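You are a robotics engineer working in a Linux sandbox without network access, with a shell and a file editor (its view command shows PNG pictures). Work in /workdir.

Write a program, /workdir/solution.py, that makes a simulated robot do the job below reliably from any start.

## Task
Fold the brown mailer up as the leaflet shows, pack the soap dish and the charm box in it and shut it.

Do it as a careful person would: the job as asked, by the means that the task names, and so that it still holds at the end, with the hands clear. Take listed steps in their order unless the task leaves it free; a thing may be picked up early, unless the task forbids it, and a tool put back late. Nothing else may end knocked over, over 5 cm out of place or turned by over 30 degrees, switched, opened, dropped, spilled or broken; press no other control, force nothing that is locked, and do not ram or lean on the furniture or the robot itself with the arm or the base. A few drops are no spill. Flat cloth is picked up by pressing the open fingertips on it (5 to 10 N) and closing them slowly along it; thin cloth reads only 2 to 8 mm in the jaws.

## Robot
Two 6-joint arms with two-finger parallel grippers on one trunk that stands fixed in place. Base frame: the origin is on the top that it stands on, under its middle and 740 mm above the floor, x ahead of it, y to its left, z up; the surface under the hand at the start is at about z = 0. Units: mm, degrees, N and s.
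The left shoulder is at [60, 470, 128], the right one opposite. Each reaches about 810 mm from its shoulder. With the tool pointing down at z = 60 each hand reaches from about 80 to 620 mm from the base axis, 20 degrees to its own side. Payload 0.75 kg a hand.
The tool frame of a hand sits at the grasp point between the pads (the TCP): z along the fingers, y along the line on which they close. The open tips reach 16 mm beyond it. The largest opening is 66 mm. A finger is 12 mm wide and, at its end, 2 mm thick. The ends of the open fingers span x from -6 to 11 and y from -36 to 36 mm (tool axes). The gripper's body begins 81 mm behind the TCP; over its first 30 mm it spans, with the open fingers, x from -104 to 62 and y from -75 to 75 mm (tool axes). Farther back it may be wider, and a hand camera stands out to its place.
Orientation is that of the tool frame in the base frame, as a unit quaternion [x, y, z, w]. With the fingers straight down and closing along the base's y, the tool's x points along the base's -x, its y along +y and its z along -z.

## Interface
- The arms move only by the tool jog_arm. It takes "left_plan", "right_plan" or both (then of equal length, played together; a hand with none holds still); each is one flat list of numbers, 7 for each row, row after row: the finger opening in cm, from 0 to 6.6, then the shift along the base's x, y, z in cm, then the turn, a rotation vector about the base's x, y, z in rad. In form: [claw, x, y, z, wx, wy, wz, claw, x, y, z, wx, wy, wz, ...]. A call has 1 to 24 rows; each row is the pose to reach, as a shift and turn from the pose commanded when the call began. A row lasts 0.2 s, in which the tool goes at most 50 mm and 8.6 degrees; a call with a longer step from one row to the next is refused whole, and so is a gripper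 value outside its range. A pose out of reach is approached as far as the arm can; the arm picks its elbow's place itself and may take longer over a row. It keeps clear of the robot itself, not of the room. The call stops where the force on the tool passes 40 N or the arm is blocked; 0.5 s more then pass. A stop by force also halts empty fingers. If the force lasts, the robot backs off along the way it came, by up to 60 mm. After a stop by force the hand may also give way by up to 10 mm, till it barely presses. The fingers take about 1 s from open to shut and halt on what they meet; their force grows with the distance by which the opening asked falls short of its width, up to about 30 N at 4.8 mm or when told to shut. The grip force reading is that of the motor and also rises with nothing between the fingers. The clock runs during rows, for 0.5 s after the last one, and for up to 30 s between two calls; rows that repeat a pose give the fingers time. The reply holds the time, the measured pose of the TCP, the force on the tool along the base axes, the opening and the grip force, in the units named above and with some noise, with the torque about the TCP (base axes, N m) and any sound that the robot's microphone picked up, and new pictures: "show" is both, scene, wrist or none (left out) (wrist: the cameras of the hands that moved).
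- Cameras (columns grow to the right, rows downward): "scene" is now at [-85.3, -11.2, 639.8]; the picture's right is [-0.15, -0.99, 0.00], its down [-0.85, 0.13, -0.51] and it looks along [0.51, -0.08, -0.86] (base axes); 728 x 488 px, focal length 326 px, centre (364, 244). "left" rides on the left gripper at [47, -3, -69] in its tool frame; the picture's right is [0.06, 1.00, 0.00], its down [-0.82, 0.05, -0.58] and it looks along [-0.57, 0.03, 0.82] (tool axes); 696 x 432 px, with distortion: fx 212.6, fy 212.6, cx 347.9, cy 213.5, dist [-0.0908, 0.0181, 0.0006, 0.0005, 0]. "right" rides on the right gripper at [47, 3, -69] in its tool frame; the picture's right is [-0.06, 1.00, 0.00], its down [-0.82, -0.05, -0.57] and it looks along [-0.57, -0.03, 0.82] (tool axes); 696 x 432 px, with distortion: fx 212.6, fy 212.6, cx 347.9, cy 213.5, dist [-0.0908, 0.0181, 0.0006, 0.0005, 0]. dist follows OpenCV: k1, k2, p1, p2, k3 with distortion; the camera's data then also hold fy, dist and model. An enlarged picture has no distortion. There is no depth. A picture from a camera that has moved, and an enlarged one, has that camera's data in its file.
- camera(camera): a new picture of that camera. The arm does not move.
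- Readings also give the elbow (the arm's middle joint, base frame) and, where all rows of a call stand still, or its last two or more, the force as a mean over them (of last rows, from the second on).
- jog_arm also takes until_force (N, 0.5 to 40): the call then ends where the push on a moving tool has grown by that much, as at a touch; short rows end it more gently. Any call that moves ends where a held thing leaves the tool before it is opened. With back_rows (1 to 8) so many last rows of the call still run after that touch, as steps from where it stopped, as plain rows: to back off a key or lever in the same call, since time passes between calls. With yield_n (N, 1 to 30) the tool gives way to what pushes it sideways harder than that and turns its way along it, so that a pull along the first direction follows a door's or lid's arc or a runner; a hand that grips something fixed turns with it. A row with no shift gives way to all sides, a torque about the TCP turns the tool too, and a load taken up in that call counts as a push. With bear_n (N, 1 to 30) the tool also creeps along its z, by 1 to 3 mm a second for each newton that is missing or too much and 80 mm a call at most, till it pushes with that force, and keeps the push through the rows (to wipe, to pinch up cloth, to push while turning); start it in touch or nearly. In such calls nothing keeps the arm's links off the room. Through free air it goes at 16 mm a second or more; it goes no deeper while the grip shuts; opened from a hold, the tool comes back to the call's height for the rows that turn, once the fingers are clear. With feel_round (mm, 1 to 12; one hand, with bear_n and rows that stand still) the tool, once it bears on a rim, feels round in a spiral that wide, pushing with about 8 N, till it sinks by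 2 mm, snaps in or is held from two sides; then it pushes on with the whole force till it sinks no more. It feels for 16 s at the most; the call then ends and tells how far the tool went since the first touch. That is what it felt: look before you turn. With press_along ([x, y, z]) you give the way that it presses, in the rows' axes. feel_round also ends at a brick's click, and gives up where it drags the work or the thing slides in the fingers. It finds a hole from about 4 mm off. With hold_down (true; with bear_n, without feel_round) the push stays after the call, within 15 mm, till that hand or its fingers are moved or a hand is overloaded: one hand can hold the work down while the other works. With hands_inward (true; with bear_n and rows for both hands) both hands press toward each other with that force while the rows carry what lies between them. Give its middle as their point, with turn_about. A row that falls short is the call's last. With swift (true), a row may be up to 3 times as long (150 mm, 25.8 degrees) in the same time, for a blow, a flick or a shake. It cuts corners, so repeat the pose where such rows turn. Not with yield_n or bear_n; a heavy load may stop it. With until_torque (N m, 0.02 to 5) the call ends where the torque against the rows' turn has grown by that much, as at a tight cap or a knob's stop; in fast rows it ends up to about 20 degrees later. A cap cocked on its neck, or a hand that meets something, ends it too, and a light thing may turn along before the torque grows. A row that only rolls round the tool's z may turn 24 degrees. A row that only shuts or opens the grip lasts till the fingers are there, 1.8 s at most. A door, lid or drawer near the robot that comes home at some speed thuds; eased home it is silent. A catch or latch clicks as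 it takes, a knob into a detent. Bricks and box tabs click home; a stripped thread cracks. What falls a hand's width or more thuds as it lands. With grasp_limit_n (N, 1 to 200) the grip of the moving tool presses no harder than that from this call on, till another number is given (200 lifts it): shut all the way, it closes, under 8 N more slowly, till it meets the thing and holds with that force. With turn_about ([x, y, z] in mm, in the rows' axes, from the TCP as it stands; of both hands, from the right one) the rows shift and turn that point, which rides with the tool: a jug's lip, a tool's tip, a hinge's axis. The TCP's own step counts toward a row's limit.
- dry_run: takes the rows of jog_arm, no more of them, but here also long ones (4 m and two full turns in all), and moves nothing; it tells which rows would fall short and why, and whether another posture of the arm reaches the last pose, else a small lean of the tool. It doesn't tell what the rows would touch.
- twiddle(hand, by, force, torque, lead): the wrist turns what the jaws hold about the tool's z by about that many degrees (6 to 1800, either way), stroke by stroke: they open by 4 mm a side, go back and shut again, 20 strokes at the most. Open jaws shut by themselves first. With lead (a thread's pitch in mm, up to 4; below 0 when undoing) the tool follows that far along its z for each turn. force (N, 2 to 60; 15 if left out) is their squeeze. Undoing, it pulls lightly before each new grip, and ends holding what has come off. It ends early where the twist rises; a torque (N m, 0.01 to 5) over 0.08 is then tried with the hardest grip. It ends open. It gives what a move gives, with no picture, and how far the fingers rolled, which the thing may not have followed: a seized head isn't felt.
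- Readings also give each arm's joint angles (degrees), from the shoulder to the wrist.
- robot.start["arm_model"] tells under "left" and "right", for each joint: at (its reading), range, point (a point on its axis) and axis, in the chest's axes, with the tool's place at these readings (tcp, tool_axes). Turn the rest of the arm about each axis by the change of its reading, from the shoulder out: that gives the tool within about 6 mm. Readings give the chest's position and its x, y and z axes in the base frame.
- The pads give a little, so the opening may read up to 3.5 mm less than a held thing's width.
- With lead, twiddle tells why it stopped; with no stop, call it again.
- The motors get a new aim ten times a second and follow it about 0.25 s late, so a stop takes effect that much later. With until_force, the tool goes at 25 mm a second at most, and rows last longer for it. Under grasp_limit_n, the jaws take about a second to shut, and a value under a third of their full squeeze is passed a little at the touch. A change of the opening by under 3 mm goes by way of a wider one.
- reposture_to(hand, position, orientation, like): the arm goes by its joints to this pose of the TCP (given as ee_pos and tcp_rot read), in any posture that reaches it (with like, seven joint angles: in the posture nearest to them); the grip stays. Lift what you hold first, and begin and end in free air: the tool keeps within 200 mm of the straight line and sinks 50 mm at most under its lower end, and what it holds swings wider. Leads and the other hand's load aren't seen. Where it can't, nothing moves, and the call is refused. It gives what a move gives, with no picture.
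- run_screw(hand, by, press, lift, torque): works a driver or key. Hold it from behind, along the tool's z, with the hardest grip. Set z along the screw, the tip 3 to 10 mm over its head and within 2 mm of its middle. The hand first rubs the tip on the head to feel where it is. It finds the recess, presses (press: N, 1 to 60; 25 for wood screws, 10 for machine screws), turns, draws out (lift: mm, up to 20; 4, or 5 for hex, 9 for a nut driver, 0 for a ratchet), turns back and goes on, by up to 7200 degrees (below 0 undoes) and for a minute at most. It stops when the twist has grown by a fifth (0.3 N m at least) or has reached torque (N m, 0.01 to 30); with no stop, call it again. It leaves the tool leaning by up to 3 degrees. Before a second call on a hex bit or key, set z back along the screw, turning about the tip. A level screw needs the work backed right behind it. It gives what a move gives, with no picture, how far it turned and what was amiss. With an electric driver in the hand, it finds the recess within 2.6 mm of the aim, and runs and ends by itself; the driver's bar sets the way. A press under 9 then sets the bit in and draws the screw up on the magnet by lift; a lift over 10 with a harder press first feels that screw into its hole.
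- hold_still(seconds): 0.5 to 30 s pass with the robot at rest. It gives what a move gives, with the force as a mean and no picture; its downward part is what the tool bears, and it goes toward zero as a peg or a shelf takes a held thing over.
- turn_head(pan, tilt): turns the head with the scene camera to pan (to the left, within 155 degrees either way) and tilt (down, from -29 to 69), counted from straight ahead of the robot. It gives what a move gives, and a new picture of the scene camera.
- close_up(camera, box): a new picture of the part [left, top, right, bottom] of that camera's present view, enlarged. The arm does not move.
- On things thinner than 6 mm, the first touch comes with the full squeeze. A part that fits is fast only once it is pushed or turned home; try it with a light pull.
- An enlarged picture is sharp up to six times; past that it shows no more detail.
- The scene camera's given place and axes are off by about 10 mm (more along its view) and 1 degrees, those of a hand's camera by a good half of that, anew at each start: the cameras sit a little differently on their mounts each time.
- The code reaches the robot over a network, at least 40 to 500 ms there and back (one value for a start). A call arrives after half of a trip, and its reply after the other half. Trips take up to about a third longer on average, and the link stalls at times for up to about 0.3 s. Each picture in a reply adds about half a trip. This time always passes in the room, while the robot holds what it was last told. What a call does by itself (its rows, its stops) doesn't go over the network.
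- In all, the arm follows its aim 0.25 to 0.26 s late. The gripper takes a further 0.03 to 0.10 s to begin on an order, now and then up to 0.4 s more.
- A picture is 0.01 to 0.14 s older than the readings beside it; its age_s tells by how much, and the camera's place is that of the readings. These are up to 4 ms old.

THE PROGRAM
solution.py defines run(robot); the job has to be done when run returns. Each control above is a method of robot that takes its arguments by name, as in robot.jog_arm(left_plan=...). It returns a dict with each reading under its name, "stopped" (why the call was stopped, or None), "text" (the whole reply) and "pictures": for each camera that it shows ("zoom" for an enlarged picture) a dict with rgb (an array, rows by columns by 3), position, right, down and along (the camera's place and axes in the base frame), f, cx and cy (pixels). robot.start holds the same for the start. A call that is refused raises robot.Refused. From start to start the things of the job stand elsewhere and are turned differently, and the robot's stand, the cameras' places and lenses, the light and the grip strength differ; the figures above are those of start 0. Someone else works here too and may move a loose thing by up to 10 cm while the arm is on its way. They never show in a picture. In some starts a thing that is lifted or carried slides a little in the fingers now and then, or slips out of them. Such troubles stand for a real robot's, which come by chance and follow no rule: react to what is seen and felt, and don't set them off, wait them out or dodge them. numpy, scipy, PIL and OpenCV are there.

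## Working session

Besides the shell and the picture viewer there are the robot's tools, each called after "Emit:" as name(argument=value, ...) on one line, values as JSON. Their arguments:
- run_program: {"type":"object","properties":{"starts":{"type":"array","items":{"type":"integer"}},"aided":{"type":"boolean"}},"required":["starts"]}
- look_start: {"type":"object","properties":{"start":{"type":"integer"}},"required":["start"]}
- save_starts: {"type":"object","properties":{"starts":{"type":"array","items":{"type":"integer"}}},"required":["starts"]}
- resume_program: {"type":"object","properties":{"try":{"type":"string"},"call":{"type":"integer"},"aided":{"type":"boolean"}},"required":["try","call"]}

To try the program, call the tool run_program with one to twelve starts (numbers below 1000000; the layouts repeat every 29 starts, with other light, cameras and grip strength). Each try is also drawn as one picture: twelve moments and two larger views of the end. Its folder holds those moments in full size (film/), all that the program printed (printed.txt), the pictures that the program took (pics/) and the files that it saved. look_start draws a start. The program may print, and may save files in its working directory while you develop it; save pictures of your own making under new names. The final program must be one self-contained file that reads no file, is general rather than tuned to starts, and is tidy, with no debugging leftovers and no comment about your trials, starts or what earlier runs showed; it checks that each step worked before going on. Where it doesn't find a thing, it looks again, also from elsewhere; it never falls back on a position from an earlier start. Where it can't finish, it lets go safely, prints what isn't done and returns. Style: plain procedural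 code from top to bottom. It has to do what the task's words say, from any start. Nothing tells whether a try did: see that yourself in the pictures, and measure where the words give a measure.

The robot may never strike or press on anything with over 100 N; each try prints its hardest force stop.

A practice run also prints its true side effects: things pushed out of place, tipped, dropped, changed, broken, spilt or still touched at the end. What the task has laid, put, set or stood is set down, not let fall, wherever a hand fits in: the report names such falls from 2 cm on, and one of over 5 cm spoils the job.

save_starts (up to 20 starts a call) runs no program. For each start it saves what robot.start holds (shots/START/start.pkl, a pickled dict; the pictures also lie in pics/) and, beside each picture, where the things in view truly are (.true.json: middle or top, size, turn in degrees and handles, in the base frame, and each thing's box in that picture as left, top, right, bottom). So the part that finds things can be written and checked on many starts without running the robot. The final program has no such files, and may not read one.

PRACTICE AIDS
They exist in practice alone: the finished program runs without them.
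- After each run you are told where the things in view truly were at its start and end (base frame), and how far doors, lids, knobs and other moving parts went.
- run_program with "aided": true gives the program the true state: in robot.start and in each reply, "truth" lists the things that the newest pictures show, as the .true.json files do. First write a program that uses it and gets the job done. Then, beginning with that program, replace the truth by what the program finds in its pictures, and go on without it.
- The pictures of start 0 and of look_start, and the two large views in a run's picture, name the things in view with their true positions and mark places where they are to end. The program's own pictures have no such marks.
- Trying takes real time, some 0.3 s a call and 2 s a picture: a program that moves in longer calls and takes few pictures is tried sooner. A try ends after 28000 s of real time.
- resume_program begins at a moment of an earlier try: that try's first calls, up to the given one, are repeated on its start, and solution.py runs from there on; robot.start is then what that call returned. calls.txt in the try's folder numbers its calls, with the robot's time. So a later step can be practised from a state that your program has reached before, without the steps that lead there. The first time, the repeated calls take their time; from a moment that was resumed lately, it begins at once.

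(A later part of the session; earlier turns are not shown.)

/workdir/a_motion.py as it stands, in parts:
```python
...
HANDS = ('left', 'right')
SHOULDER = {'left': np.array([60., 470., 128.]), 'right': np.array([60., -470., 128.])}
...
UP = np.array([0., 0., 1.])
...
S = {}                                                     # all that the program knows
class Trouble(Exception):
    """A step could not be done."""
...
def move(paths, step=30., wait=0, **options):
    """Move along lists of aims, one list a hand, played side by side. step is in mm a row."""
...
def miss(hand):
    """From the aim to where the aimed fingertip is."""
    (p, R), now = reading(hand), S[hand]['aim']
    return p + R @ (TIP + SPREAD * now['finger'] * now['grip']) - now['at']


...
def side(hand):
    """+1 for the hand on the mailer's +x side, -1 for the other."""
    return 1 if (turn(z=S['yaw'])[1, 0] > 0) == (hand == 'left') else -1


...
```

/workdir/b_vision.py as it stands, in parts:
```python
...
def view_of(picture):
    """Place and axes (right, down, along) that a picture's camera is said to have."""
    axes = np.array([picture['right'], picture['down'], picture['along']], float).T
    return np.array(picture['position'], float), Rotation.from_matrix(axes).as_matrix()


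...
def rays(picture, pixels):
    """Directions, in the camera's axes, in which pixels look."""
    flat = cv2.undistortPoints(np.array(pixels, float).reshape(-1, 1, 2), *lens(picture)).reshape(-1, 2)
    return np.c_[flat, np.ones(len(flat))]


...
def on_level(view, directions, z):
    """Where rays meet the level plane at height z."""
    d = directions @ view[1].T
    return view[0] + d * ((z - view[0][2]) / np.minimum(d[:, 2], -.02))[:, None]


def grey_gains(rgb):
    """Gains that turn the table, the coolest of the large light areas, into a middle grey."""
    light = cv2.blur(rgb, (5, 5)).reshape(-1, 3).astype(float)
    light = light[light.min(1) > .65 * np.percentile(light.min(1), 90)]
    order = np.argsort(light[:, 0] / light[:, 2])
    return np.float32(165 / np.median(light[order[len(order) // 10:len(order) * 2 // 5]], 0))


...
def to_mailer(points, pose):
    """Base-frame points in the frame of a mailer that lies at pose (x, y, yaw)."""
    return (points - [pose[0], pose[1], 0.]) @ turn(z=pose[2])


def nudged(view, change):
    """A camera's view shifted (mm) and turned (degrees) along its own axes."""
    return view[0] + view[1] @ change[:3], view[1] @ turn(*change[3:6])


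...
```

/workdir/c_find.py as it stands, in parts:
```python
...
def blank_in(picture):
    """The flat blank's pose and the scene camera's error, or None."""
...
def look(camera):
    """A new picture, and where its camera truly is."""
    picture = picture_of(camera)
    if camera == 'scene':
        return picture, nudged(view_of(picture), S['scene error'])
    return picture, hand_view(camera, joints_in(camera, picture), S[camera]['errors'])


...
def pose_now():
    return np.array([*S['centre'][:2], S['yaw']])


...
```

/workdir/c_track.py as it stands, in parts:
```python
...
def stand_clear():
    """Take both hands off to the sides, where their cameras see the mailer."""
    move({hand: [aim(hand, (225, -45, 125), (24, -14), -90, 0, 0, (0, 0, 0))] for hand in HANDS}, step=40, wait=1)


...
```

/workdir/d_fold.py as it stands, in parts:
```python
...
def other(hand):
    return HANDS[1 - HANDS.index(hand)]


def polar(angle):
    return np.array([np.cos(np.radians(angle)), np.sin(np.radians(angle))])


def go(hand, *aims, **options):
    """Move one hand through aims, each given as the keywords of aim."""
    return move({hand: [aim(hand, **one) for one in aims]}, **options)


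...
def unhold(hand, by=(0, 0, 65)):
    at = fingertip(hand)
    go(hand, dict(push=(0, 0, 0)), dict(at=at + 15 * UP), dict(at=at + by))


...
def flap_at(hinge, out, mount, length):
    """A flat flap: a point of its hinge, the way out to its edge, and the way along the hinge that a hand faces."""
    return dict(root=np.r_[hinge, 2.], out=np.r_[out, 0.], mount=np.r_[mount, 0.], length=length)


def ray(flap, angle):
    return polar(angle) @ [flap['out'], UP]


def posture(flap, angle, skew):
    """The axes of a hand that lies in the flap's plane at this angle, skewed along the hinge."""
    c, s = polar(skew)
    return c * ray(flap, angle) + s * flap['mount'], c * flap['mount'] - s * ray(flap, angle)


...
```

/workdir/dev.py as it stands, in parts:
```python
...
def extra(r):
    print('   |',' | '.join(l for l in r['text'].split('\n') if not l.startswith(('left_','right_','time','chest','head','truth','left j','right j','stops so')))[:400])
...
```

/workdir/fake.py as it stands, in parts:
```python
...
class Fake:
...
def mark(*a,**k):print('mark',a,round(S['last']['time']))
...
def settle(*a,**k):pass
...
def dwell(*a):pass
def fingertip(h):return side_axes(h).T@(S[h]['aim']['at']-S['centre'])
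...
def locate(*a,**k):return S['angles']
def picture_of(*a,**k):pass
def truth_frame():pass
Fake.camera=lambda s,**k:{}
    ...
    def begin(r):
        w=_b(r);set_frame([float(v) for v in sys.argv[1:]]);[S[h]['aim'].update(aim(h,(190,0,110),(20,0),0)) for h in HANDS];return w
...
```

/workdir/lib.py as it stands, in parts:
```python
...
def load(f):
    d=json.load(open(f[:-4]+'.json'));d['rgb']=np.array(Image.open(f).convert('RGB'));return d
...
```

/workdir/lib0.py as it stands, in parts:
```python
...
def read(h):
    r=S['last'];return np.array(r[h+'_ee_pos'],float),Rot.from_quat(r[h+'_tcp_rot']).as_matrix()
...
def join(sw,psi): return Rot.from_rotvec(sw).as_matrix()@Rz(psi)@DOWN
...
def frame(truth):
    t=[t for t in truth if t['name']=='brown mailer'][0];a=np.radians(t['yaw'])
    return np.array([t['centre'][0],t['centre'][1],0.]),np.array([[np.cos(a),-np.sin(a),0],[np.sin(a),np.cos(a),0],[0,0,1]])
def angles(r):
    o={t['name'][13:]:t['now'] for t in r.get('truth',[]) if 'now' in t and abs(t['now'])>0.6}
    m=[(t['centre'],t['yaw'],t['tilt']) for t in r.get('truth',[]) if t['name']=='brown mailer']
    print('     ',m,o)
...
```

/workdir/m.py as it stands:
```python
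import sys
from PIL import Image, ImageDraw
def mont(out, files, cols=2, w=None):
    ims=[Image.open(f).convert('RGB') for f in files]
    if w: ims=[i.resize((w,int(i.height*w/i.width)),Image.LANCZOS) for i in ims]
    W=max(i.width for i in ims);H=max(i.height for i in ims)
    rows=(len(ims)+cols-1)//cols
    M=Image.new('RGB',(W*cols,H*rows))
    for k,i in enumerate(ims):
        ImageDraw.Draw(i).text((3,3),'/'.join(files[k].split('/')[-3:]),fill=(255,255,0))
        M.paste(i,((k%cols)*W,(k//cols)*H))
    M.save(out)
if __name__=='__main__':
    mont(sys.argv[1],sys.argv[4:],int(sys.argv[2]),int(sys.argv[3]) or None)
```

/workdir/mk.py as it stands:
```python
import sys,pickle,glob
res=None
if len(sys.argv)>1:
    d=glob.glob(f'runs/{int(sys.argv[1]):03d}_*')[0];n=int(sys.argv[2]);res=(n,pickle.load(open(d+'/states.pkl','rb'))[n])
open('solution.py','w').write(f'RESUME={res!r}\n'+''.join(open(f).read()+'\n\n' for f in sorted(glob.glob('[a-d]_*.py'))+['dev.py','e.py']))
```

Emit:
resume_program(try="074_start16", call=280, aided=true)

```text
start 16: the program ran to its end; ended at 584 s after 52 calls; force stops 0; side effects: none; picture: runs/075_start16/film.png
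truly, at the start (base frame, mm): brown mailer middle [215.0, -18.0, 2.0], turned 88.0 degrees; soap dish middle [146.0, 312.0, 9.0], turned -58.0 degrees; brown mailer inside top [211.0, -18.0, 3.0], turned 88.0 degrees; charm box middle [223.0, -353.0, 9.0], turned 34.0 degrees; brown mailer right front ear middle [303.0, 89.0, 2.0], turned to -0.0 degrees (shut 90.0, open 0.0); brown mailer right outer wall middle [219.0, 100.0, 2.0], turned to -0.0 degrees (shut 90.0, open 0.0); brown mailer right wall top middle [219.0, 132.0, 2.0], turned to 0.0 degrees (shut 90.0, open 0.0); brown mailer right inner wall middle [220.0, 165.0, 2.0], turned to 0.0 degrees (shut 90.0, open 0.0); brown mailer front wall middle [301.0, -21.0, 2.0], turned to 0.0 degrees (shut 90.0, open 0.0); brown mailer left front ear middle [296.0, -131.0, 2.0], turned to -0.0 degrees (shut 90.0, open 0.0); brown mailer right back ear middle [134.0, 94.0, 2.0], turned to 0.0 degrees (shut 90.0, open 0.0); brown mailer left wall top middle [211.0, -169.0, 2.0], turned to 0.0 degrees (shut 90.0, open 0.0); brown mailer left outer wall middle [212.0, -136.0, 2.0], turned to -0.0 degrees (shut 90.0, open 0.0); brown mailer left inner wall middle [210.0, -201.0, 2.0], turned to 0.0 degrees (shut 90.0, open 0.0); brown mailer back wall middle [129.0, -16.0, 2.0], turned to -0.0 degrees (shut 90.0, open 0.0); brown mailer left back ear middle [127.0, -126.0, 2.0], turned to 0.0 degrees (shut 90.0, open 0.0)
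truly, at the end (base frame, mm): brown mailer middle [230.0, -4.0, 2.0], turned 90.0 degrees; soap dish middle [146.0, 312.0, 9.0], turned -58.0 degrees; brown mailer inside top [226.0, -4.0, 3.0], turned 90.0 degrees; charm box middle [223.0, -353.0, 9.0], turned 34.0 degrees; brown mailer right wall top middle [230.0, 81.0, 61.0], turned to 82.6 degrees (shut 90.0, open 0.0); brown mailer left wall top middle [229.0, -89.0, 61.0], turned to 81.9 degrees (shut 90.0, open 0.0); brown mailer right lid wing middle [170.0, 95.0, 116.0], turned to -1.2 degrees (shut 90.0, open 0.0); brown mailer left lid wing middle [169.0, -102.0, 116.0], turned to 0.2 degrees (shut 90.0, open 0.0); brown mailer right front ear middle [263.0, 81.0, 31.0], turned to 89.5 degrees (shut 90.0, open 0.0); brown mailer left front ear middle [263.0, -89.0, 31.0], turned to 89.5 degrees (shut 90.0, open 0.0); brown mailer right outer wall middle [230.0, 84.0, 31.0], turned to 89.5 degrees (shut 90.0, open 0.0); brown mailer left outer wall middle [229.0, -93.0, 31.0], turned to 89.6 degrees (shut 90.0, open 0.0); brown mailer right inner wall middle [230.0, 77.0, 32.0], turned to 96.7 degrees (shut 90.0, open 0.0); brown mailer left inner wall middle [229.0, -85.0, 33.0], turned to 97.3 degrees (shut 90.0, open 0.0); brown mailer right back ear middle [197.0, 81.0, 31.0], turned to 89.5 degrees (shut 90.0, open 0.0); brown mailer left back ear middle [197.0, -89.0, 31.0], turned to 89.5 degrees (shut 90.0, open 0.0)
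truly, parts that move: brown mailer right front ear turns from 90 (shut) to 0 (open) degrees: -0 at the start, -0 to 89.5 on the way, 89.5 at the end; brown mailer right outer wall turns from 90 (shut) to 0 (open) degrees: -0 at the start, -0 to 90.4 on the way, 89.5 at the end; brown mailer right wall top turns from 90 (shut) to 0 (open) degrees: 0 at the start, 0 to 98.4 on the way, 82.6 at the end; brown mailer right inner wall turns from 90 (shut) to 0 (open) degrees: 0 at the start, 0 to 109.1 on the way, 96.7 at the end; brown mailer front wall turns from 90 (shut) to 0 (open) degrees: 0 at the start, 0 to 88.6 on the way, 86.3 at the end; brown mailer left front ear turns from 90 (shut) to 0 (open) degrees: -0 at the start, -0 to 90.2 on the way, 89.5 at the end; brown mailer right back ear turns from 90 (shut) to 0 (open) degrees: 0 at the start, 0 to 89.9 on the way, 89.5 at the end; brown mailer left wall top turns from 90 (shut) to 0 (open) degrees: 0 at the start, -0.8 to 98.1 on the way, 81.9 at the end
e=90 riw=97 row=90 rwt=82 [(231, -6, 2, 90.0, 0)]
True
   locate [230.5  -4.3  90. ] [-2.8 -2.8  0.1] front=87 back=88 back ear1=88 front ear1=88 outer1=90 top1=85 inner1=95 back ear-1=89 front ear-1=89 | true fw=86 lbe=88 lfe=90 rbe=90 riw=97 row=90 rwt=82 [(231, -6, 2, 90.0, 0)]
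MARK 294 side 1 t 512.6
  edge l[ 22.4 -16.4   2.1] F[-3 -3 21]w0 r[210.9  -9.4  -0.2] F[10  2  7]w42 bw=88 fw=86 lbe=88 lfe=90 rbe=90 rfe=90 riw=97 row=90 rwt=82 [(230, -4, 2, 90.0, 0)]
  arc l[ 25.  -16.1   2.1] F[-2 -1 22]w0 r[188.1  -9.4  44.4] F[12  0  8]w42 bw=88 fw=86 lbe=88 lfe=90 liw=42 lwt=9 rbe=90 rfe=90 riw=97 row=90 rwt=82 [(230, -2, 2, 90.0, 0)]
  pried l[ 25.1 -16.1   2.1] F[-3 -2 22]w0 r[224.9 -11.4   9.3] F[ 0 -1  1]w30 bw=88 fw=86 lbe=88 lfe=90 liw=16 rbe=90 rfe=90 riw=97 row=90 rwt=82 [(230, -2, 2, 90.0, 0)]
  grip l[ 25.1 -16.    2.1] F[-2 -2 21]w0 r[167.9  -8.   29.7] F[-10   0  -1]w2 bw=88 fw=86 lbe=88 lfe=90 liw=33 low=9 lwt=7 rbe=90 rfe=90 riw=97 row=90 rwt=83 [(230, -2, 2, 90.0, 0)]
  up l[ 23.5 -14.8   2.8] F[-3 -3 20]w0 r[96.6 -6.1 92.4] F[ 3  3 -6]w2 bw=88 fw=86 lfe=90 liw=10 low=81 rbe=90 rfe=90 riw=97 row=90 rwt=83 [(229, -4, 2, 90.0, 0)]
  free l[ 23.9 -14.9   2.4] F[-2 -2 21]w0 r[152.1 -11.8 132.7] F[-1  0 -2]w40 bw=88 fw=86 lbe=89 lfe=90 liw=17 rbe=90 rfe=90 riw=97 row=90 rwt=83 [(229, -4, 2, 90.0, 0)]
MARK 311 side up t 552.3
  rolled l[ 24.  -14.9   2.4] F[-4 -2 22]w0 r[ 49.4 -12.7  56.5] F[2 0 3]w49 bw=88 fw=86 lbe=89 lfe=90 liw=45 low=89 lwt=61 rbe=90 rfe=90 riw=97 row=90 rwt=83 [(229, -4, 2, 90.0, 0)]
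  deep r[ 62.1 -11.6  16.9] F[3 2 3]w32 Z=115 bw=88 fw=86 lbe=89 lfe=90 liw=58 low=89 lwt=98 row=90 rwt=83 [(229, -7, 2, 89.0, 0)]
MARK 318 deep t 567.5
   | stopped in row 3 (right hand): the held thing left the tool; the commanded pose is now the measured one
   | stopped in row 2 (right hand): the held thing left the tool; the commanded pose is now the measured one
  squeezed r[ 88.6 -13.8  22. ] F[ 2  1 -1]w12 Z=116 bw=88 fw=86 lbe=90 lfe=90 liw=103 low=90 lwt=76 row=90 rwt=83 [(230, -2, 2, 90.0, 0)]
  ('seated', 2) r[ 89.2 -14.3   9.1] F[0 0 2]w12 Z=115 bw=88 fw=86 lbe=90 lfe=90 liw=98 low=90 lwt=82 row=90 rwt=83 [(231, -2, 2, 90.0, 0)]
True
   locate [228.4  -2.3  89.8] [-2.1  2.  -0.3] front=87 back=88 back ear1=88 front ear1=88 outer1=90 top1=85 inner1=95 back ear-1=88 front ear-1=88 outer-1=91 top-1=85 inner-1=95 | true lbe=90 lfe=90 liw=97 low=90 lwt=82 rbe=90 rfe=90 riw=97 row=90 rwt=83 [(230, -4, 2, 90.0, 0)]
MARK 332 side 2 t 583.0
```

```bash
cd /workdir; python3 - <<'E'
import json,glob
for n in range(29):
    t=json.load(open(glob.glob(f'shots/{n}/pics/*scene*.true.json')[0]))
    t=t if isinstance(t,list) else t.get('things',t)
    print(n,[(x['name'],x.get('centre'),x.get('yaw'),x.get('size') if n==0 else '') for x in t if not x['name'].startswith('brown mailer ')])
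E
```

```text
0 [('brown mailer', [99.0, -143.0, 2.0], -97.0, [176.0, 113.0, 3.0]), ('soap dish', [310.0, -415.0, 9.0], 176.0, [90.0, 56.0, 17.0]), ('charm box', [183.0, 131.0, 9.0], -167.0, [85.0, 50.0, 17.0]), ('marbled canister', [555.0, 495.0, 55.0], -89.0, [80.0, 80.0, 110.0]), ('marbled canister', [565.0, 380.0, 55.0], -98.0, [80.0, 80.0, 110.0]), ('folded teal t-shirt', [355.0, 656.0, 30.0], -89.0, [180.0, 199.0, 20.0]), ('folded teal t-shirt', [361.0, 662.0, 10.0], -91.0, [180.0, 199.0, 20.0]), ('pen pot', [560.0, 250.0, 49.0], -90.0, [80.0, 80.0, 98.0]), ('leaflet', [504.0, -131.0, 133.0], -94.0, [420.0, 193.0, 265.0]), ('tape dispenser', [535.0, -470.0, 36.0], -102.0, [150.0, 58.0, 72.0])]
1 [('brown mailer', [202.0, 26.0, 2.0], 93.0, ''), ('soap dish', [235.0, 400.0, 9.0], 36.0, ''), ('charm box', [27.0, -192.0, 9.0], -15.0, '')]
2 [('brown mailer', [176.0, -4.0, 2.0], 75.0, ''), ('soap dish', [63.0, 269.0, 9.0], -146.0, ''), ('charm box', [185.0, -298.0, 9.0], 166.0, '')]
3 [('brown mailer', [214.0, -6.0, 2.0], 54.0, ''), ('soap dish', [199.0, 308.0, 9.0], 30.0, ''), ('charm box', [139.0, -269.0, 9.0], -176.0, '')]
4 [('brown mailer', [204.0, -6.0, 2.0], 113.0, ''), ('soap dish', [174.0, 316.0, 9.0], -58.0, ''), ('charm box', [228.0, -292.0, 9.0], -89.0, '')]
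5 [('brown mailer', [179.0, -11.0, 2.0], 112.0, ''), ('soap dish', [266.0, 284.0, 9.0], -108.0, ''), ('charm box', [251.0, -348.0, 9.0], 73.0, '')]
6 [('brown mailer', [167.0, 60.0, 2.0], -51.0, ''), ('soap dish', [65.0, -316.0, 9.0], 140.0, ''), ('charm box', [143.0, 325.0, 9.0], 36.0, ''), ('leaflet', [510.0, 13.0, 133.0], -93.0, '')]
7 [('brown mailer', [118.0, -41.0, 2.0], 92.0, ''), ('soap dish', [221.0, 286.0, 9.0], -80.0, ''), ('charm box', [30.0, -337.0, 9.0], -8.0, '')]
8 [('brown mailer', [158.0, 50.0, 2.0], 62.0, ''), ('soap dish', [190.0, 361.0, 9.0], -166.0, ''), ('charm box', [258.0, -290.0, 9.0], 71.0, '')]
9 [('brown mailer', [181.0, -19.0, 2.0], 80.0, ''), ('soap dish', [117.0, 319.0, 9.0], -145.0, ''), ('charm box', [290.0, -229.0, 9.0], 122.0, '')]
10 [('brown mailer', [189.0, -24.0, 2.0], 78.0, ''), ('soap dish', [64.0, 221.0, 9.0], -65.0, ''), ('charm box', [141.0, -287.0, 9.0], -162.0, '')]
11 [('brown mailer', [165.0, -61.0, 2.0], 62.0, ''), ('soap dish', [177.0, 260.0, 9.0], 11.0, ''), ('charm box', [150.0, -346.0, 9.0], -155.0, '')]
12 [('brown mailer', [191.0, -39.0, 2.0], 57.0, ''), ('soap dish', [35.0, 268.0, 9.0], 16.0, ''), ('charm box', [276.0, -264.0, 9.0], 170.0, '')]
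13 [('brown mailer', [211.0, 19.0, 2.0], 114.0, ''), ('soap dish', [210.0, 336.0, 9.0], 176.0, ''), ('charm box', [79.0, -281.0, 9.0], 168.0, '')]
14 [('brown mailer', [188.0, -48.0, 2.0], 53.0, ''), ('soap dish', [235.0, 227.0, 9.0], -167.0, ''), ('charm box', [149.0, -296.0, 9.0], -20.0, '')]
15 [('brown mailer', [171.0, 98.0, 2.0], 108.0, ''), ('soap dish', [226.0, 423.0, 9.0], -32.0, ''), ('charm box', [127.0, -322.0, 9.0], 50.0, ''), ('purple t-shirt', [201.0, -716.0, 22.0], None, '')]
16 [('brown mailer', [215.0, -18.0, 2.0], 88.0, ''), ('soap dish', [146.0, 312.0, 9.0], -58.0, ''), ('charm box', [223.0, -353.0, 9.0], 34.0, '')]
17 [('brown mailer', [195.0, 46.0, 2.0], 111.0, ''), ('soap dish', [270.0, 399.0, 9.0], -55.0, ''), ('charm box', [205.0, -271.0, 9.0], -166.0, '')]
18 [('brown mailer', [202.0, 54.0, 2.0], 74.0, ''), ('soap dish', [138.0, 315.0, 9.0], -55.0, ''), ('charm box', [88.0, -287.0, 9.0], 49.0, '')]
19 [('brown mailer', [227.0, -28.0, 2.0], 72.0, ''), ('soap dish', [124.0, 200.0, 9.0], -4.0, ''), ('charm box', [77.0, -281.0, 9.0], -82.0, '')]
20 [('brown mailer', [222.0, 25.0, 2.0], 105.0, ''), ('soap dish', [24.0, 261.0, 9.0], -27.0, ''), ('charm box', [76.0, -277.0, 9.0], -158.0, '')]
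21 [('brown mailer', [184.0, -60.0, 2.0], 93.0, ''), ('soap dish', [159.0, 315.0, 9.0], -133.0, ''), ('charm box', [254.0, -395.0, 9.0], 120.0, '')]
22 [('brown mailer', [238.0, -16.0, 2.0], 79.0, ''), ('soap dish', [270.0, 337.0, 9.0], 162.0, ''), ('charm box', [94.0, -293.0, 9.0], 88.0, '')]
23 [('brown mailer', [154.0, -5.0, 2.0], 57.0, ''), ('soap dish', [92.0, 311.0, 9.0], -127.0, ''), ('charm box', [278.0, -180.0, 9.0], 166.0, '')]
24 [('brown mailer', [176.0, -54.0, 2.0], 60.0, ''), ('soap dish', [216.0, 256.0, 9.0], -120.0, ''), ('charm box', [260.0, -348.0, 9.0], 125.0, '')]
25 [('brown mailer', [168.0, 59.0, 2.0], 103.0, ''), ('soap dish', [276.0, 314.0, 9.0], -45.0, ''), ('charm box', [253.0, -292.0, 9.0], 150.0, '')]
26 [('brown mailer', [196.0, 3.0, 2.0], 111.0, ''), ('soap dish', [124.0, 313.0, 9.0], 103.0, ''), ('charm box', [134.0, -302.0, 9.0], 129.0, '')]
27 [('brown mailer', [210.0, -53.0, 2.0], 116.0, ''), ('soap dish', [90.0, 328.0, 9.0], -17.0, ''), ('charm box', [195.0, -324.0, 9.0], -4.0, '')]
28 [('brown mailer', [178.0, -16.0, 2.0], 91.0, ''), ('soap dish', [198.0, 345.0, 9.0], 22.0, ''), ('charm box', [119.0, -292.0, 9.0], -164.0, '')]
```

```bash
cd /workdir && python3 - <<'E'
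import json,glob,cv2,numpy as np
rows=[]
for n in range(29):
    f=glob.glob(f'shots/{n}/pics/*scene.png')[0];im=cv2.imread(f)
    t=json.load(open(f.replace('.png','.true.json')));t=t if isinstance(t,list) else t.get('things',t)
    for name in('soap dish','charm box'):
        x=[x for x in t if x['name']==name][0]
        l,tp,r,b=x['box'];cx,cy=int((l+r)/2),int((tp+b)/2)
        c=cv2.getRectSubPix(im,(70,56),(cx,cy));c=cv2.resize(c,None,fx=1.8,fy=1.8,interpolation=cv2.INTER_CUBIC);cv2.putText(c,str(n),(2,12),0,.4,(0,255,255));rows.append(c)
rows+= [rows[0]*0]*2
cv2.imwrite('v/a.png',np.vstack([np.hstack(rows[i:i+10]) for i in range(0,60,10)]))
E
python3 m.py v/b.png 2 640 shots/0/pics/*scene.png shots/6/pics/*scene.png shots/7/pics/*scene.png shots/23/pics/*scene.png
```

```text
(no output)
```

View /workdir/v/a.png

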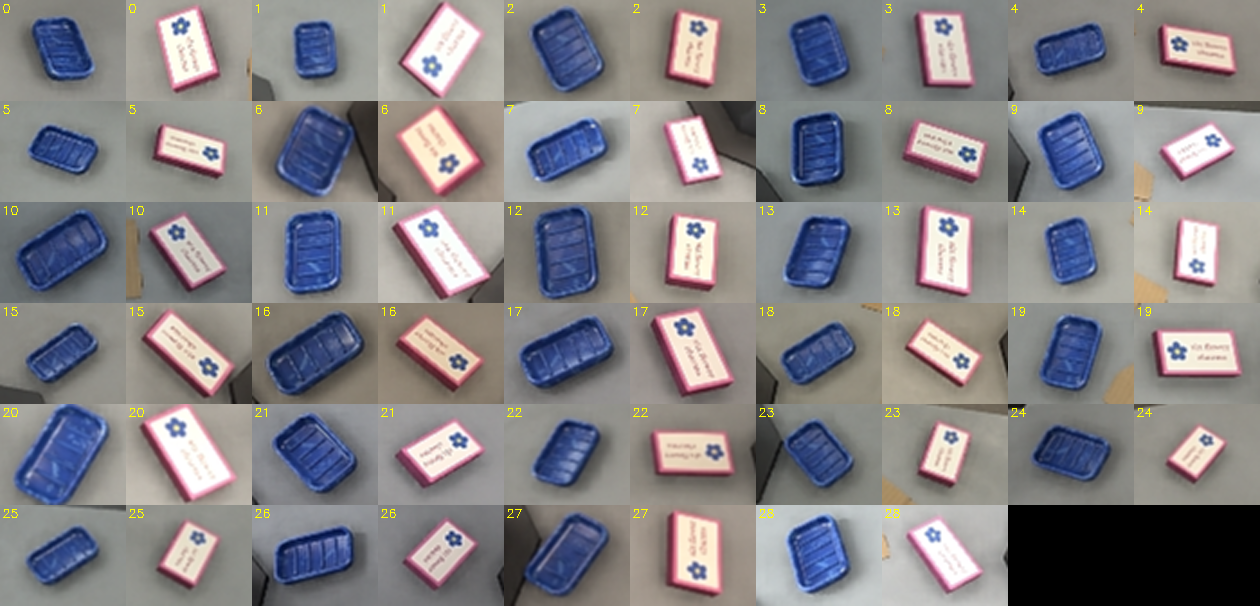

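View /workdir/v/b.png

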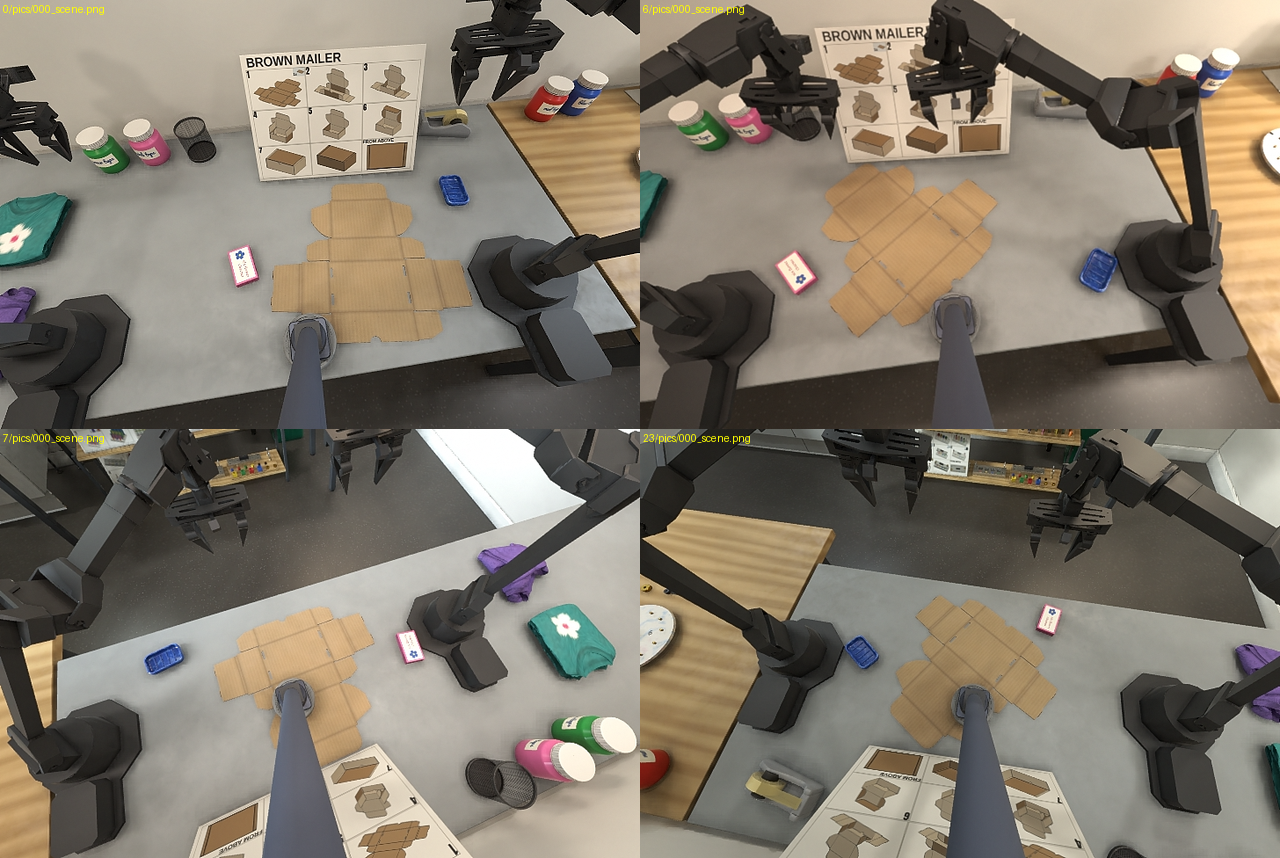

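```bash
cd /workdir && cat > c_wares.py <<'E'
# ---------------------------------------------------------------- finding the two things

WARES = {'soap dish': (90., 56.), 'charm box': (85., 50.)}


def ware_mask(name, rgb):
    """Pixels of the dish's blue, or of the box's pink."""
    r, g, b = np.moveaxis(cv2.GaussianBlur(np.float32(rgb), (0, 0), .7), 2, 0)
    if name == 'soap dish':
        return (b > 1.3 * r + 8) & (g > .95 * r) & (b > 1.2 * g)
    return (r > 1.12 * g + 6) & (b - g > -.25 * (r - g)) & (r > b + 8)


def ware_in(name, picture, view, z=0.):
    """Middle (x, y) and direction of the length of a thing that lies flat at height z, or None."""
    mask = cv2.morphologyEx(np.uint8(ware_mask(name, picture['rgb'])), cv2.MORPH_CLOSE, np.ones((7, 7)))
    found = []
    for contour in cv2.findContours(mask, cv2.RETR_EXTERNAL, cv2.CHAIN_APPROX_NONE)[0]:
        if len(contour) < 30:
            continue
        points = on_level(view, rays(picture, contour), z + 11)[:, :2]
        middle, size, yaw = cv2.minAreaRect(np.float32(points))
        off = abs(np.sort(size)[::-1] - WARES[name] - 5).max()
        if off < 17 and -150 < middle[0] < 430 and abs(middle[1]) < 580:
            found.append((off, *middle, yaw + 90 * (size[0] < size[1])))
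    return np.array(min(found)[1:]) if found else None
E
cat > t10.py <<'E'
import sys,glob,pickle,json
exec(''.join(open(f).read()+'\n\n' for f in sorted(glob.glob('[a-c]_*.py'))))
np.set_printoptions(precision=1,suppress=True,linewidth=200)
for n in range(29):
    st=pickle.load(open(f'shots/{n}/start.pkl','rb'));p=st['pictures']['scene'];p={**p,'rgb':p['rgb']*grey_gains(p['rgb'])}
    t=json.load(open(glob.glob(f'shots/{n}/pics/*scene*.true.json')[0]));t={x['name']:x for x in (t if isinstance(t,list) else t['things'])}
    f=blank_in(p);view=nudged(view_of(p),f[1]) if f else view_of(p)
    o=[]
    for name in WARES:
        w=ware_in(name,p,view)
        o.append(None if w is None else np.r_[w[:2]-t[name]['centre'][:2],(w[2]-t[name]['yaw']+90)%180-90])
    print(n,*o, None if not f else f[0][:2]-t['brown mailer']['centre'][:2])
E
python3 t10.py
```

```text
0 [-5.4  0.6 -0.1] [-3.6  2.1  0.3] [-4.8  2.6]
1 [11.7 -4.7 -1.7] [-6.6  1.3 -1.6] [-0.6 -4. ]
2 [ 2.1  3.6 -1.2] [ 3.1  2.  -0.3] [2.3 2.1]
3 [ 5.3  3.1 -1.1] [0.4 2.5 0.1] [2.4 2.8]
4 [ 6.8 -8.  -0.2] [ 8.8 -8.7  0. ] [ 6.8 -8.2]
5 [ -5.8 -13.5   0.3] [ -6.  -14.2  -0. ] [ -6. -13.]
6 [  0.4 -14.1  -1.5] [  6.8 -11.5  -0.5] [  4.1 -11.9]
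7 [-2.   4.   0.1] [ 3.6 -1.1  0.9] [0.3 1.4]
8 [8.9 0.9 0.7] [ 8.6  0.7 -0.1] [7.7 1.1]
9 [-3.6  3.7  0.1] [-6.2  1.6 -0.1] [-6.2  2.4]
10 [-8.2 12.1  0.6] [ 2.1 11.9  0.9] [-3.9 13. ]
11 [-2.7 -5.6 -1.2] [-6.6 -6.4  0.8] [-5.2 -5.6]
12 [ 3.6 -2.9  0.2] [ 2.7 -3.2  2.3] [ 2.  -3.5]
13 [-3.6  4.9  0.5] [-0.6  3.   0.6] [-3.5  4.6]
14 [-2.8 -0.5  0.4] [ 6.2 -3.7  0.8] [ 1.3 -2.6]
15 [-12.9   3.4   0.6] [-9.2  1.3  0.8] [-11.5   2.1]
16 [-2.1 11.5 -0.1] [-3.3 10.4  0.8] [-3.3  9.3]
17 [-0.6 -0.4  0. ] [ 2.  -2.1  0.3] [ 0.2 -2. ]
18 [ 1.8 16.2  0.7] [ 2.  14.5 -0.1] [ 1.4 15.2]
19 [ 3.8 -0.8  0.8] [ 5.8 -1.7  0.8] [ 3.9 -1.2]
20 [ 2.  -9.1 -0.1] [  2.1 -10.2   0.5] [  1.7 -10. ]
21 [-15.2  -4.5  -0.8] [-15.   -4.7   0.1] [-15.   -5.3]
22 [18.8  0.2 -1.4] [ 4.5  2.2 -0.2] [ 9.6 -0.3]
23 [-1.5 -0.7  1. ] [ 1.9 -1.6 -0.4] [ 0.  -2.1]
24 [-3.4  2.3  0.5] [-6.   2.1 -0.3] [-6.   2.9]
25 [-17.4  12.6   2.2] [-5.1 11.   1.3] [-13.  10.]
26 [ 8.3  3.6 -0.5] [ 6.8  1.8 -0. ] [7.4 1.8]
27 [-9.4  0.5  0.3] [-8.  -2.2  0.3] [-10.   -1.3]
28 [ 1.6 -8.3  0. ] [-1.1 -9.  -0.4] [-0.4 -8.8]
```

```bash
cd /workdir && cat > d_pack.py <<'E'
# ---------------------------------------------------------------- packing

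def over(place, z, roll, lean, grip, push=0.):
    """An aim in the base frame. roll: the way that the tool's -x points. lean: of the hand, in degrees along x and y."""
    return dict(at=np.r_[place[:2], z], roll=roll, swing=np.cross(UP, np.r_[lean, 0.]), grip=grip, finger=0, push=-push * UP, shut=0)


def bearing(hand, place):
    """Direction and distance of a place from the hand's shoulder."""
    x, y = place[:2] - SHOULDER[hand][:2]
    return np.degrees(np.arctan2(y, x)), np.hypot(x, y)


def hand_for(place):
    return 'left' if place[1] > 0 else 'right'


def find_ware(name):
    """Look for a thing with the scene camera, and then with the hands' cameras."""
    for camera in ('scene',) + HANDS:
        place = ware_in(name, *look(camera))
        if place is not None:
            return place
    raise Trouble(f'the {name} was not found')


def pick(hand, name, place):
    """Grip a thing across its width and lift it. False if it is not in the hand."""
    wanted = bearing(hand, place)[0] / 2
    for _ in range(4):
        roll = wanted + (place[2] - wanted + 90) % 180 - 90
        lean = 20 * polar(roll)
        move({hand: [over(place[:2] + lean, 70, roll, lean, 66)]}, step=40, wait=1)
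        seen = ware_in(name, *look(hand))
        print('   seen', seen, place)
        if seen is None:
            return False
        shift, place = np.hypot(*(seen - place)[:2]), seen
        if shift < 15:
            break
    roll += (place[2] - roll + 90) % 180 - 90
    move({hand: [over(place, 30, roll, lean, 66)]}, step=20)
    settle(hand)
    move({hand: [over(place, 1, roll, lean, 66, 2)]}, step=8, wait=1)
    print('   down', miss(hand))
    if miss(hand)[2] < 8:
        move({hand: [dict(at=S[hand]['aim']['at'] + (miss(hand)[2] + 2) * UP, push=np.zeros(3))]})
        move({hand: [dict(grip=WARES[name][1], shut=1)]}, wait=4)
    lifted = move({hand: [dict(at=np.r_[place[:2], 35], push=np.zeros(3))]}, step=12)
    print('   width', S['last'][hand + '_width'])
    return lifted and abs(S['last'][hand + '_width'] - WARES[name][1] + 2) < 6


def put_in(hand, name, u):
    """Carry a thing over the side wall and set it down, tilted a little so that the fingers clear the walls."""
    carried = (go(hand, dict(at=(215, -25, 45), lean=(12, -20), mount=-90), dict(at=(185, -20, 95)), step=25)
               and go(hand, dict(at=(u + 15, -8, 92)), step=25))
    if not carried:
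        return False
    settle(hand)
    go(hand, dict(at=(u + 8, -2, 55)), dict(at=(u + 3, 5, 28)), step=12)
    settle(hand, within=2)
    st('in', 1)
    go(hand, dict(at=(u, 6, 10)), step=5, wait=1)
    st('set', 1)
    go(hand, dict(grip=WARES[name][1] + 9, shut=0), wait=3)
    go(hand, dict(at=(u + 16, -18, 85)), step=15)
    return True


def wares_inside(hand):
    """Where the things lie in the mailer, in its own frame."""
    go(hand, dict(at=(25, -30, 120), lean=(12, -20), mount=-90, grip=0), wait=1)
    picture, view = look(hand)
    places = {name: ware_in(name, picture, view, 3.) for name in WARES}
    return {name: np.r_[to_mailer(np.r_[place[:2], 0.], pose_now())[:2], (place[2] - S['yaw']) % 180 - 90]
            for name, place in places.items() if place is not None}
E
cat > d_shut.py <<'E'
# ---------------------------------------------------------------- shutting the lid

def hold_box(hand):
    """Press the shut fingers on the top of a side wall."""
    for u in (85, 88, 82):
        go(hand, dict(at=(u + 25, -45, 110), lean=(36, -15), mount=-90, grip=0, finger=0), dict(at=(u, -38, 72)), step=40)
        settle(hand)
        go(hand, dict(at=(u, -38, 61), push=(0, 0, -3)), dict(push=(0, 0, -12)), step=4)
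        st('holding', 1)
        if fingertip(hand)[2] > 56:
            return
        go(hand, dict(push=(0, 0, 0)), dict(at=(u + 10, -38, 85)))


def tuck_aim(angle, along, u):
    """The aim of a hand that holds the upright lid or its tuck, with the tuck bent forward by this angle."""
    tuck = flap_at((0, 0), (0, -1), (-1, 0), 53.)
    return dict(at=np.array([u, 61., 170.]) + along * ray(tuck, 90 - angle), axes=posture(tuck, 90 - angle, -25), finger=0)


def take_lid(hand, along, u):
    """Grip the upright lid from above, that far over the tuck's crease."""
    go(hand, dict(at=(200, 0, 240), lean=(25, 0), mount=0, grip=36, finger=0), tuck_aim(0, 75, u + 40), step=40)
    settle(hand)
    go(hand, tuck_aim(0, along, u), step=20)
    settle(hand)
    go(hand, dict(grip=0), wait=3)
    st('lid', 1)
    return S['last'][hand + '_width'] > 1


def fold_wing(hand):
    """Push a wing round with the fingertips while the other hand holds the lid."""
    def behind(angle, gap=4):
        u, y = 38 * polar(angle) + gap * polar(angle - 90)
        return 76.4 + u, 60 - y, 122
    helper = other(hand)
    take_lid(helper, -14, -5)
    go(helper, dict(push=(0, 0, -4)))
    go(hand, dict(at=(200, 60, 150), lean=(25, 5), mount=-90, grip=0, finger=0), dict(at=(170, 100, 135)), dict(at=(114, 100, 122)), step=40)
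    settle(hand)
    for angle, lean in (-15, (25, 5)), (30, (28, 0)), (60, (30, -10)), (90, (30, -20)), (120, (24, -28)), (147, (16, -30)):
        go(hand, dict(at=behind(angle), lean=lean), step=10)
        st(angle, 1)
    dwell(6)
    st('dwelt', 1)
    go(hand, dict(at=behind(120), lean=(24, -28)), dict(at=behind(85, 8), lean=(30, -20)), dict(at=(140, -10, 130)), step=15)
    S['angles']['wing', side(hand)] = 86.
    go(helper, dict(push=(0, 0, 0), grip=36), tuck_aim(0, 75, 35), dict(at=(200, 0, 240)), step=30)
    st('wing', 1)


def crease_tuck(hand):
    take_lid(hand, 28, 10)
    for angle in 30, 60, 84:
        go(hand, tuck_aim(angle, 28, 10), step=10)
        st(angle, 1)
    dwell(4)
    go(hand, tuck_aim(52, 28, 10), dict(grip=30), tuck_aim(52, 75, 35), step=15)
    S['angles']['tuck'] = 48.
    st('tuck', 1)


def on_tuck(lid, tuck, gap):
    """A point before the tuck's outer face, with the lid's and the tuck's creases at these angles."""
    y, z = (58.5, 61.) + 109 * polar(90 + lid) + 28 * polar(90 + lid + tuck) + gap * polar(lid + tuck)
    return 10., y, z


def tuck_in(hand):
    """Lead the tuck by its outer face, and the lid with it, till it is behind the front wall."""
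    go(hand, dict(at=(30, 20, 240), lean=(22, -5), mount=0, grip=0, finger=0), dict(at=on_tuck(0, 48, 16)))
    settle(hand)
    for lid, tuck, lean in (3, 58, -8), (12, 78, -15), (28, 98, -25), (45, 110, -32), (58, 114, -35), (73, 113, -35):
        go(hand, dict(at=on_tuck(lid, tuck, 3), lean=(22, lean)), step=8)
        st((lid, tuck), 1)
    dwell(3)
    go(hand, dict(at=(10, -66, 76)), dict(at=(10, -75, 110)), step=10)
    st('in', 1)


def press_lid(hand):
    go(hand, dict(at=(10, -60, 135), lean=(20, -10)), dict(at=(10, -22, 115)), step=30)
    for z in 95, 80, 70, 60:
        go(hand, dict(at=(10, -28, z)), step=5)
        st(z, 1);extra(S['last'])
    go(hand, dict(push=(0, 0, -8)), wait=3)
    st('pressed', 1);extra(S['last'])
    dwell(6)
    go(hand, dict(push=(0, 0, 0)), dict(at=(10, -28, 120)), step=10)
    st('off', 1)
E
cat > e.py <<'E'
def run(robot):
    robot=begin(robot)
    for name,u in ('soap dish',-37),('charm box',-33):
        place=find_ware(name);hand=hand_for(place)
        print(pick(hand,name,place));mark('picked')
        print(put_in(hand,name,u))
        print(wares_inside(hand))
        stand_clear();locate();mark('packed')
    fold_wing('left');stand_clear();locate({('wing',1):10,'lid':8});mark('wing 1')
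    fold_wing('right');stand_clear();locate({('wing',-1):10,'lid':8});mark('wing 2')
    hold_box('left');mark('held')
    crease_tuck('right');mark('creased')
    tuck_in('right');mark('tucked')
    press_lid('right')
    unhold('left',(40,0,50));stand_clear()
    dwell(10);st('end',1)
E
cat >> /tmp/x <<'E'
E
python3 - <<'E'
s=open('/workdir/fake.py').read()
if 'ware_in' not in s:
    s=s.replace("def truth_frame","def look(c):return None,None\ndef ware_in(n,*a):return np.array({'soap dish':[146,312,-58.],'charm box':[223,-353,34.]}[n])\ndef truth_frame")
open('/workdir/fake.py','w').write(s)
E
python3 mk.py 75 332 && python3 fake.py | grep -v '^   |'
```

```text
   seen [146. 312. -58.] [146. 312. -58.]
   down [ 0.1 -0.1 -0.7]
   width 56.0
True
mark ('picked',) 595
True
{'soap dish': array([313.9,  83.7, -57.8]), 'charm box': array([-350.7,    3.9,   34.2])}
mark ('packed',) 614
   seen [ 223. -353.   34.] [ 223. -353.   34.]
   down [ 0.2  0.1 -0.8]
   width 50.0
True
mark ('picked',) 625
True
{'soap dish': array([313.9,  83.7, -57.8]), 'charm box': array([-350.7,    3.9,   34.2])}
mark ('packed',) 643
mark ('wing 1',) 674
mark ('wing 2',) 705
mark ('held',) 708
mark ('creased',) 727
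mark ('tucked',) 742
time 760.5999999999963
```

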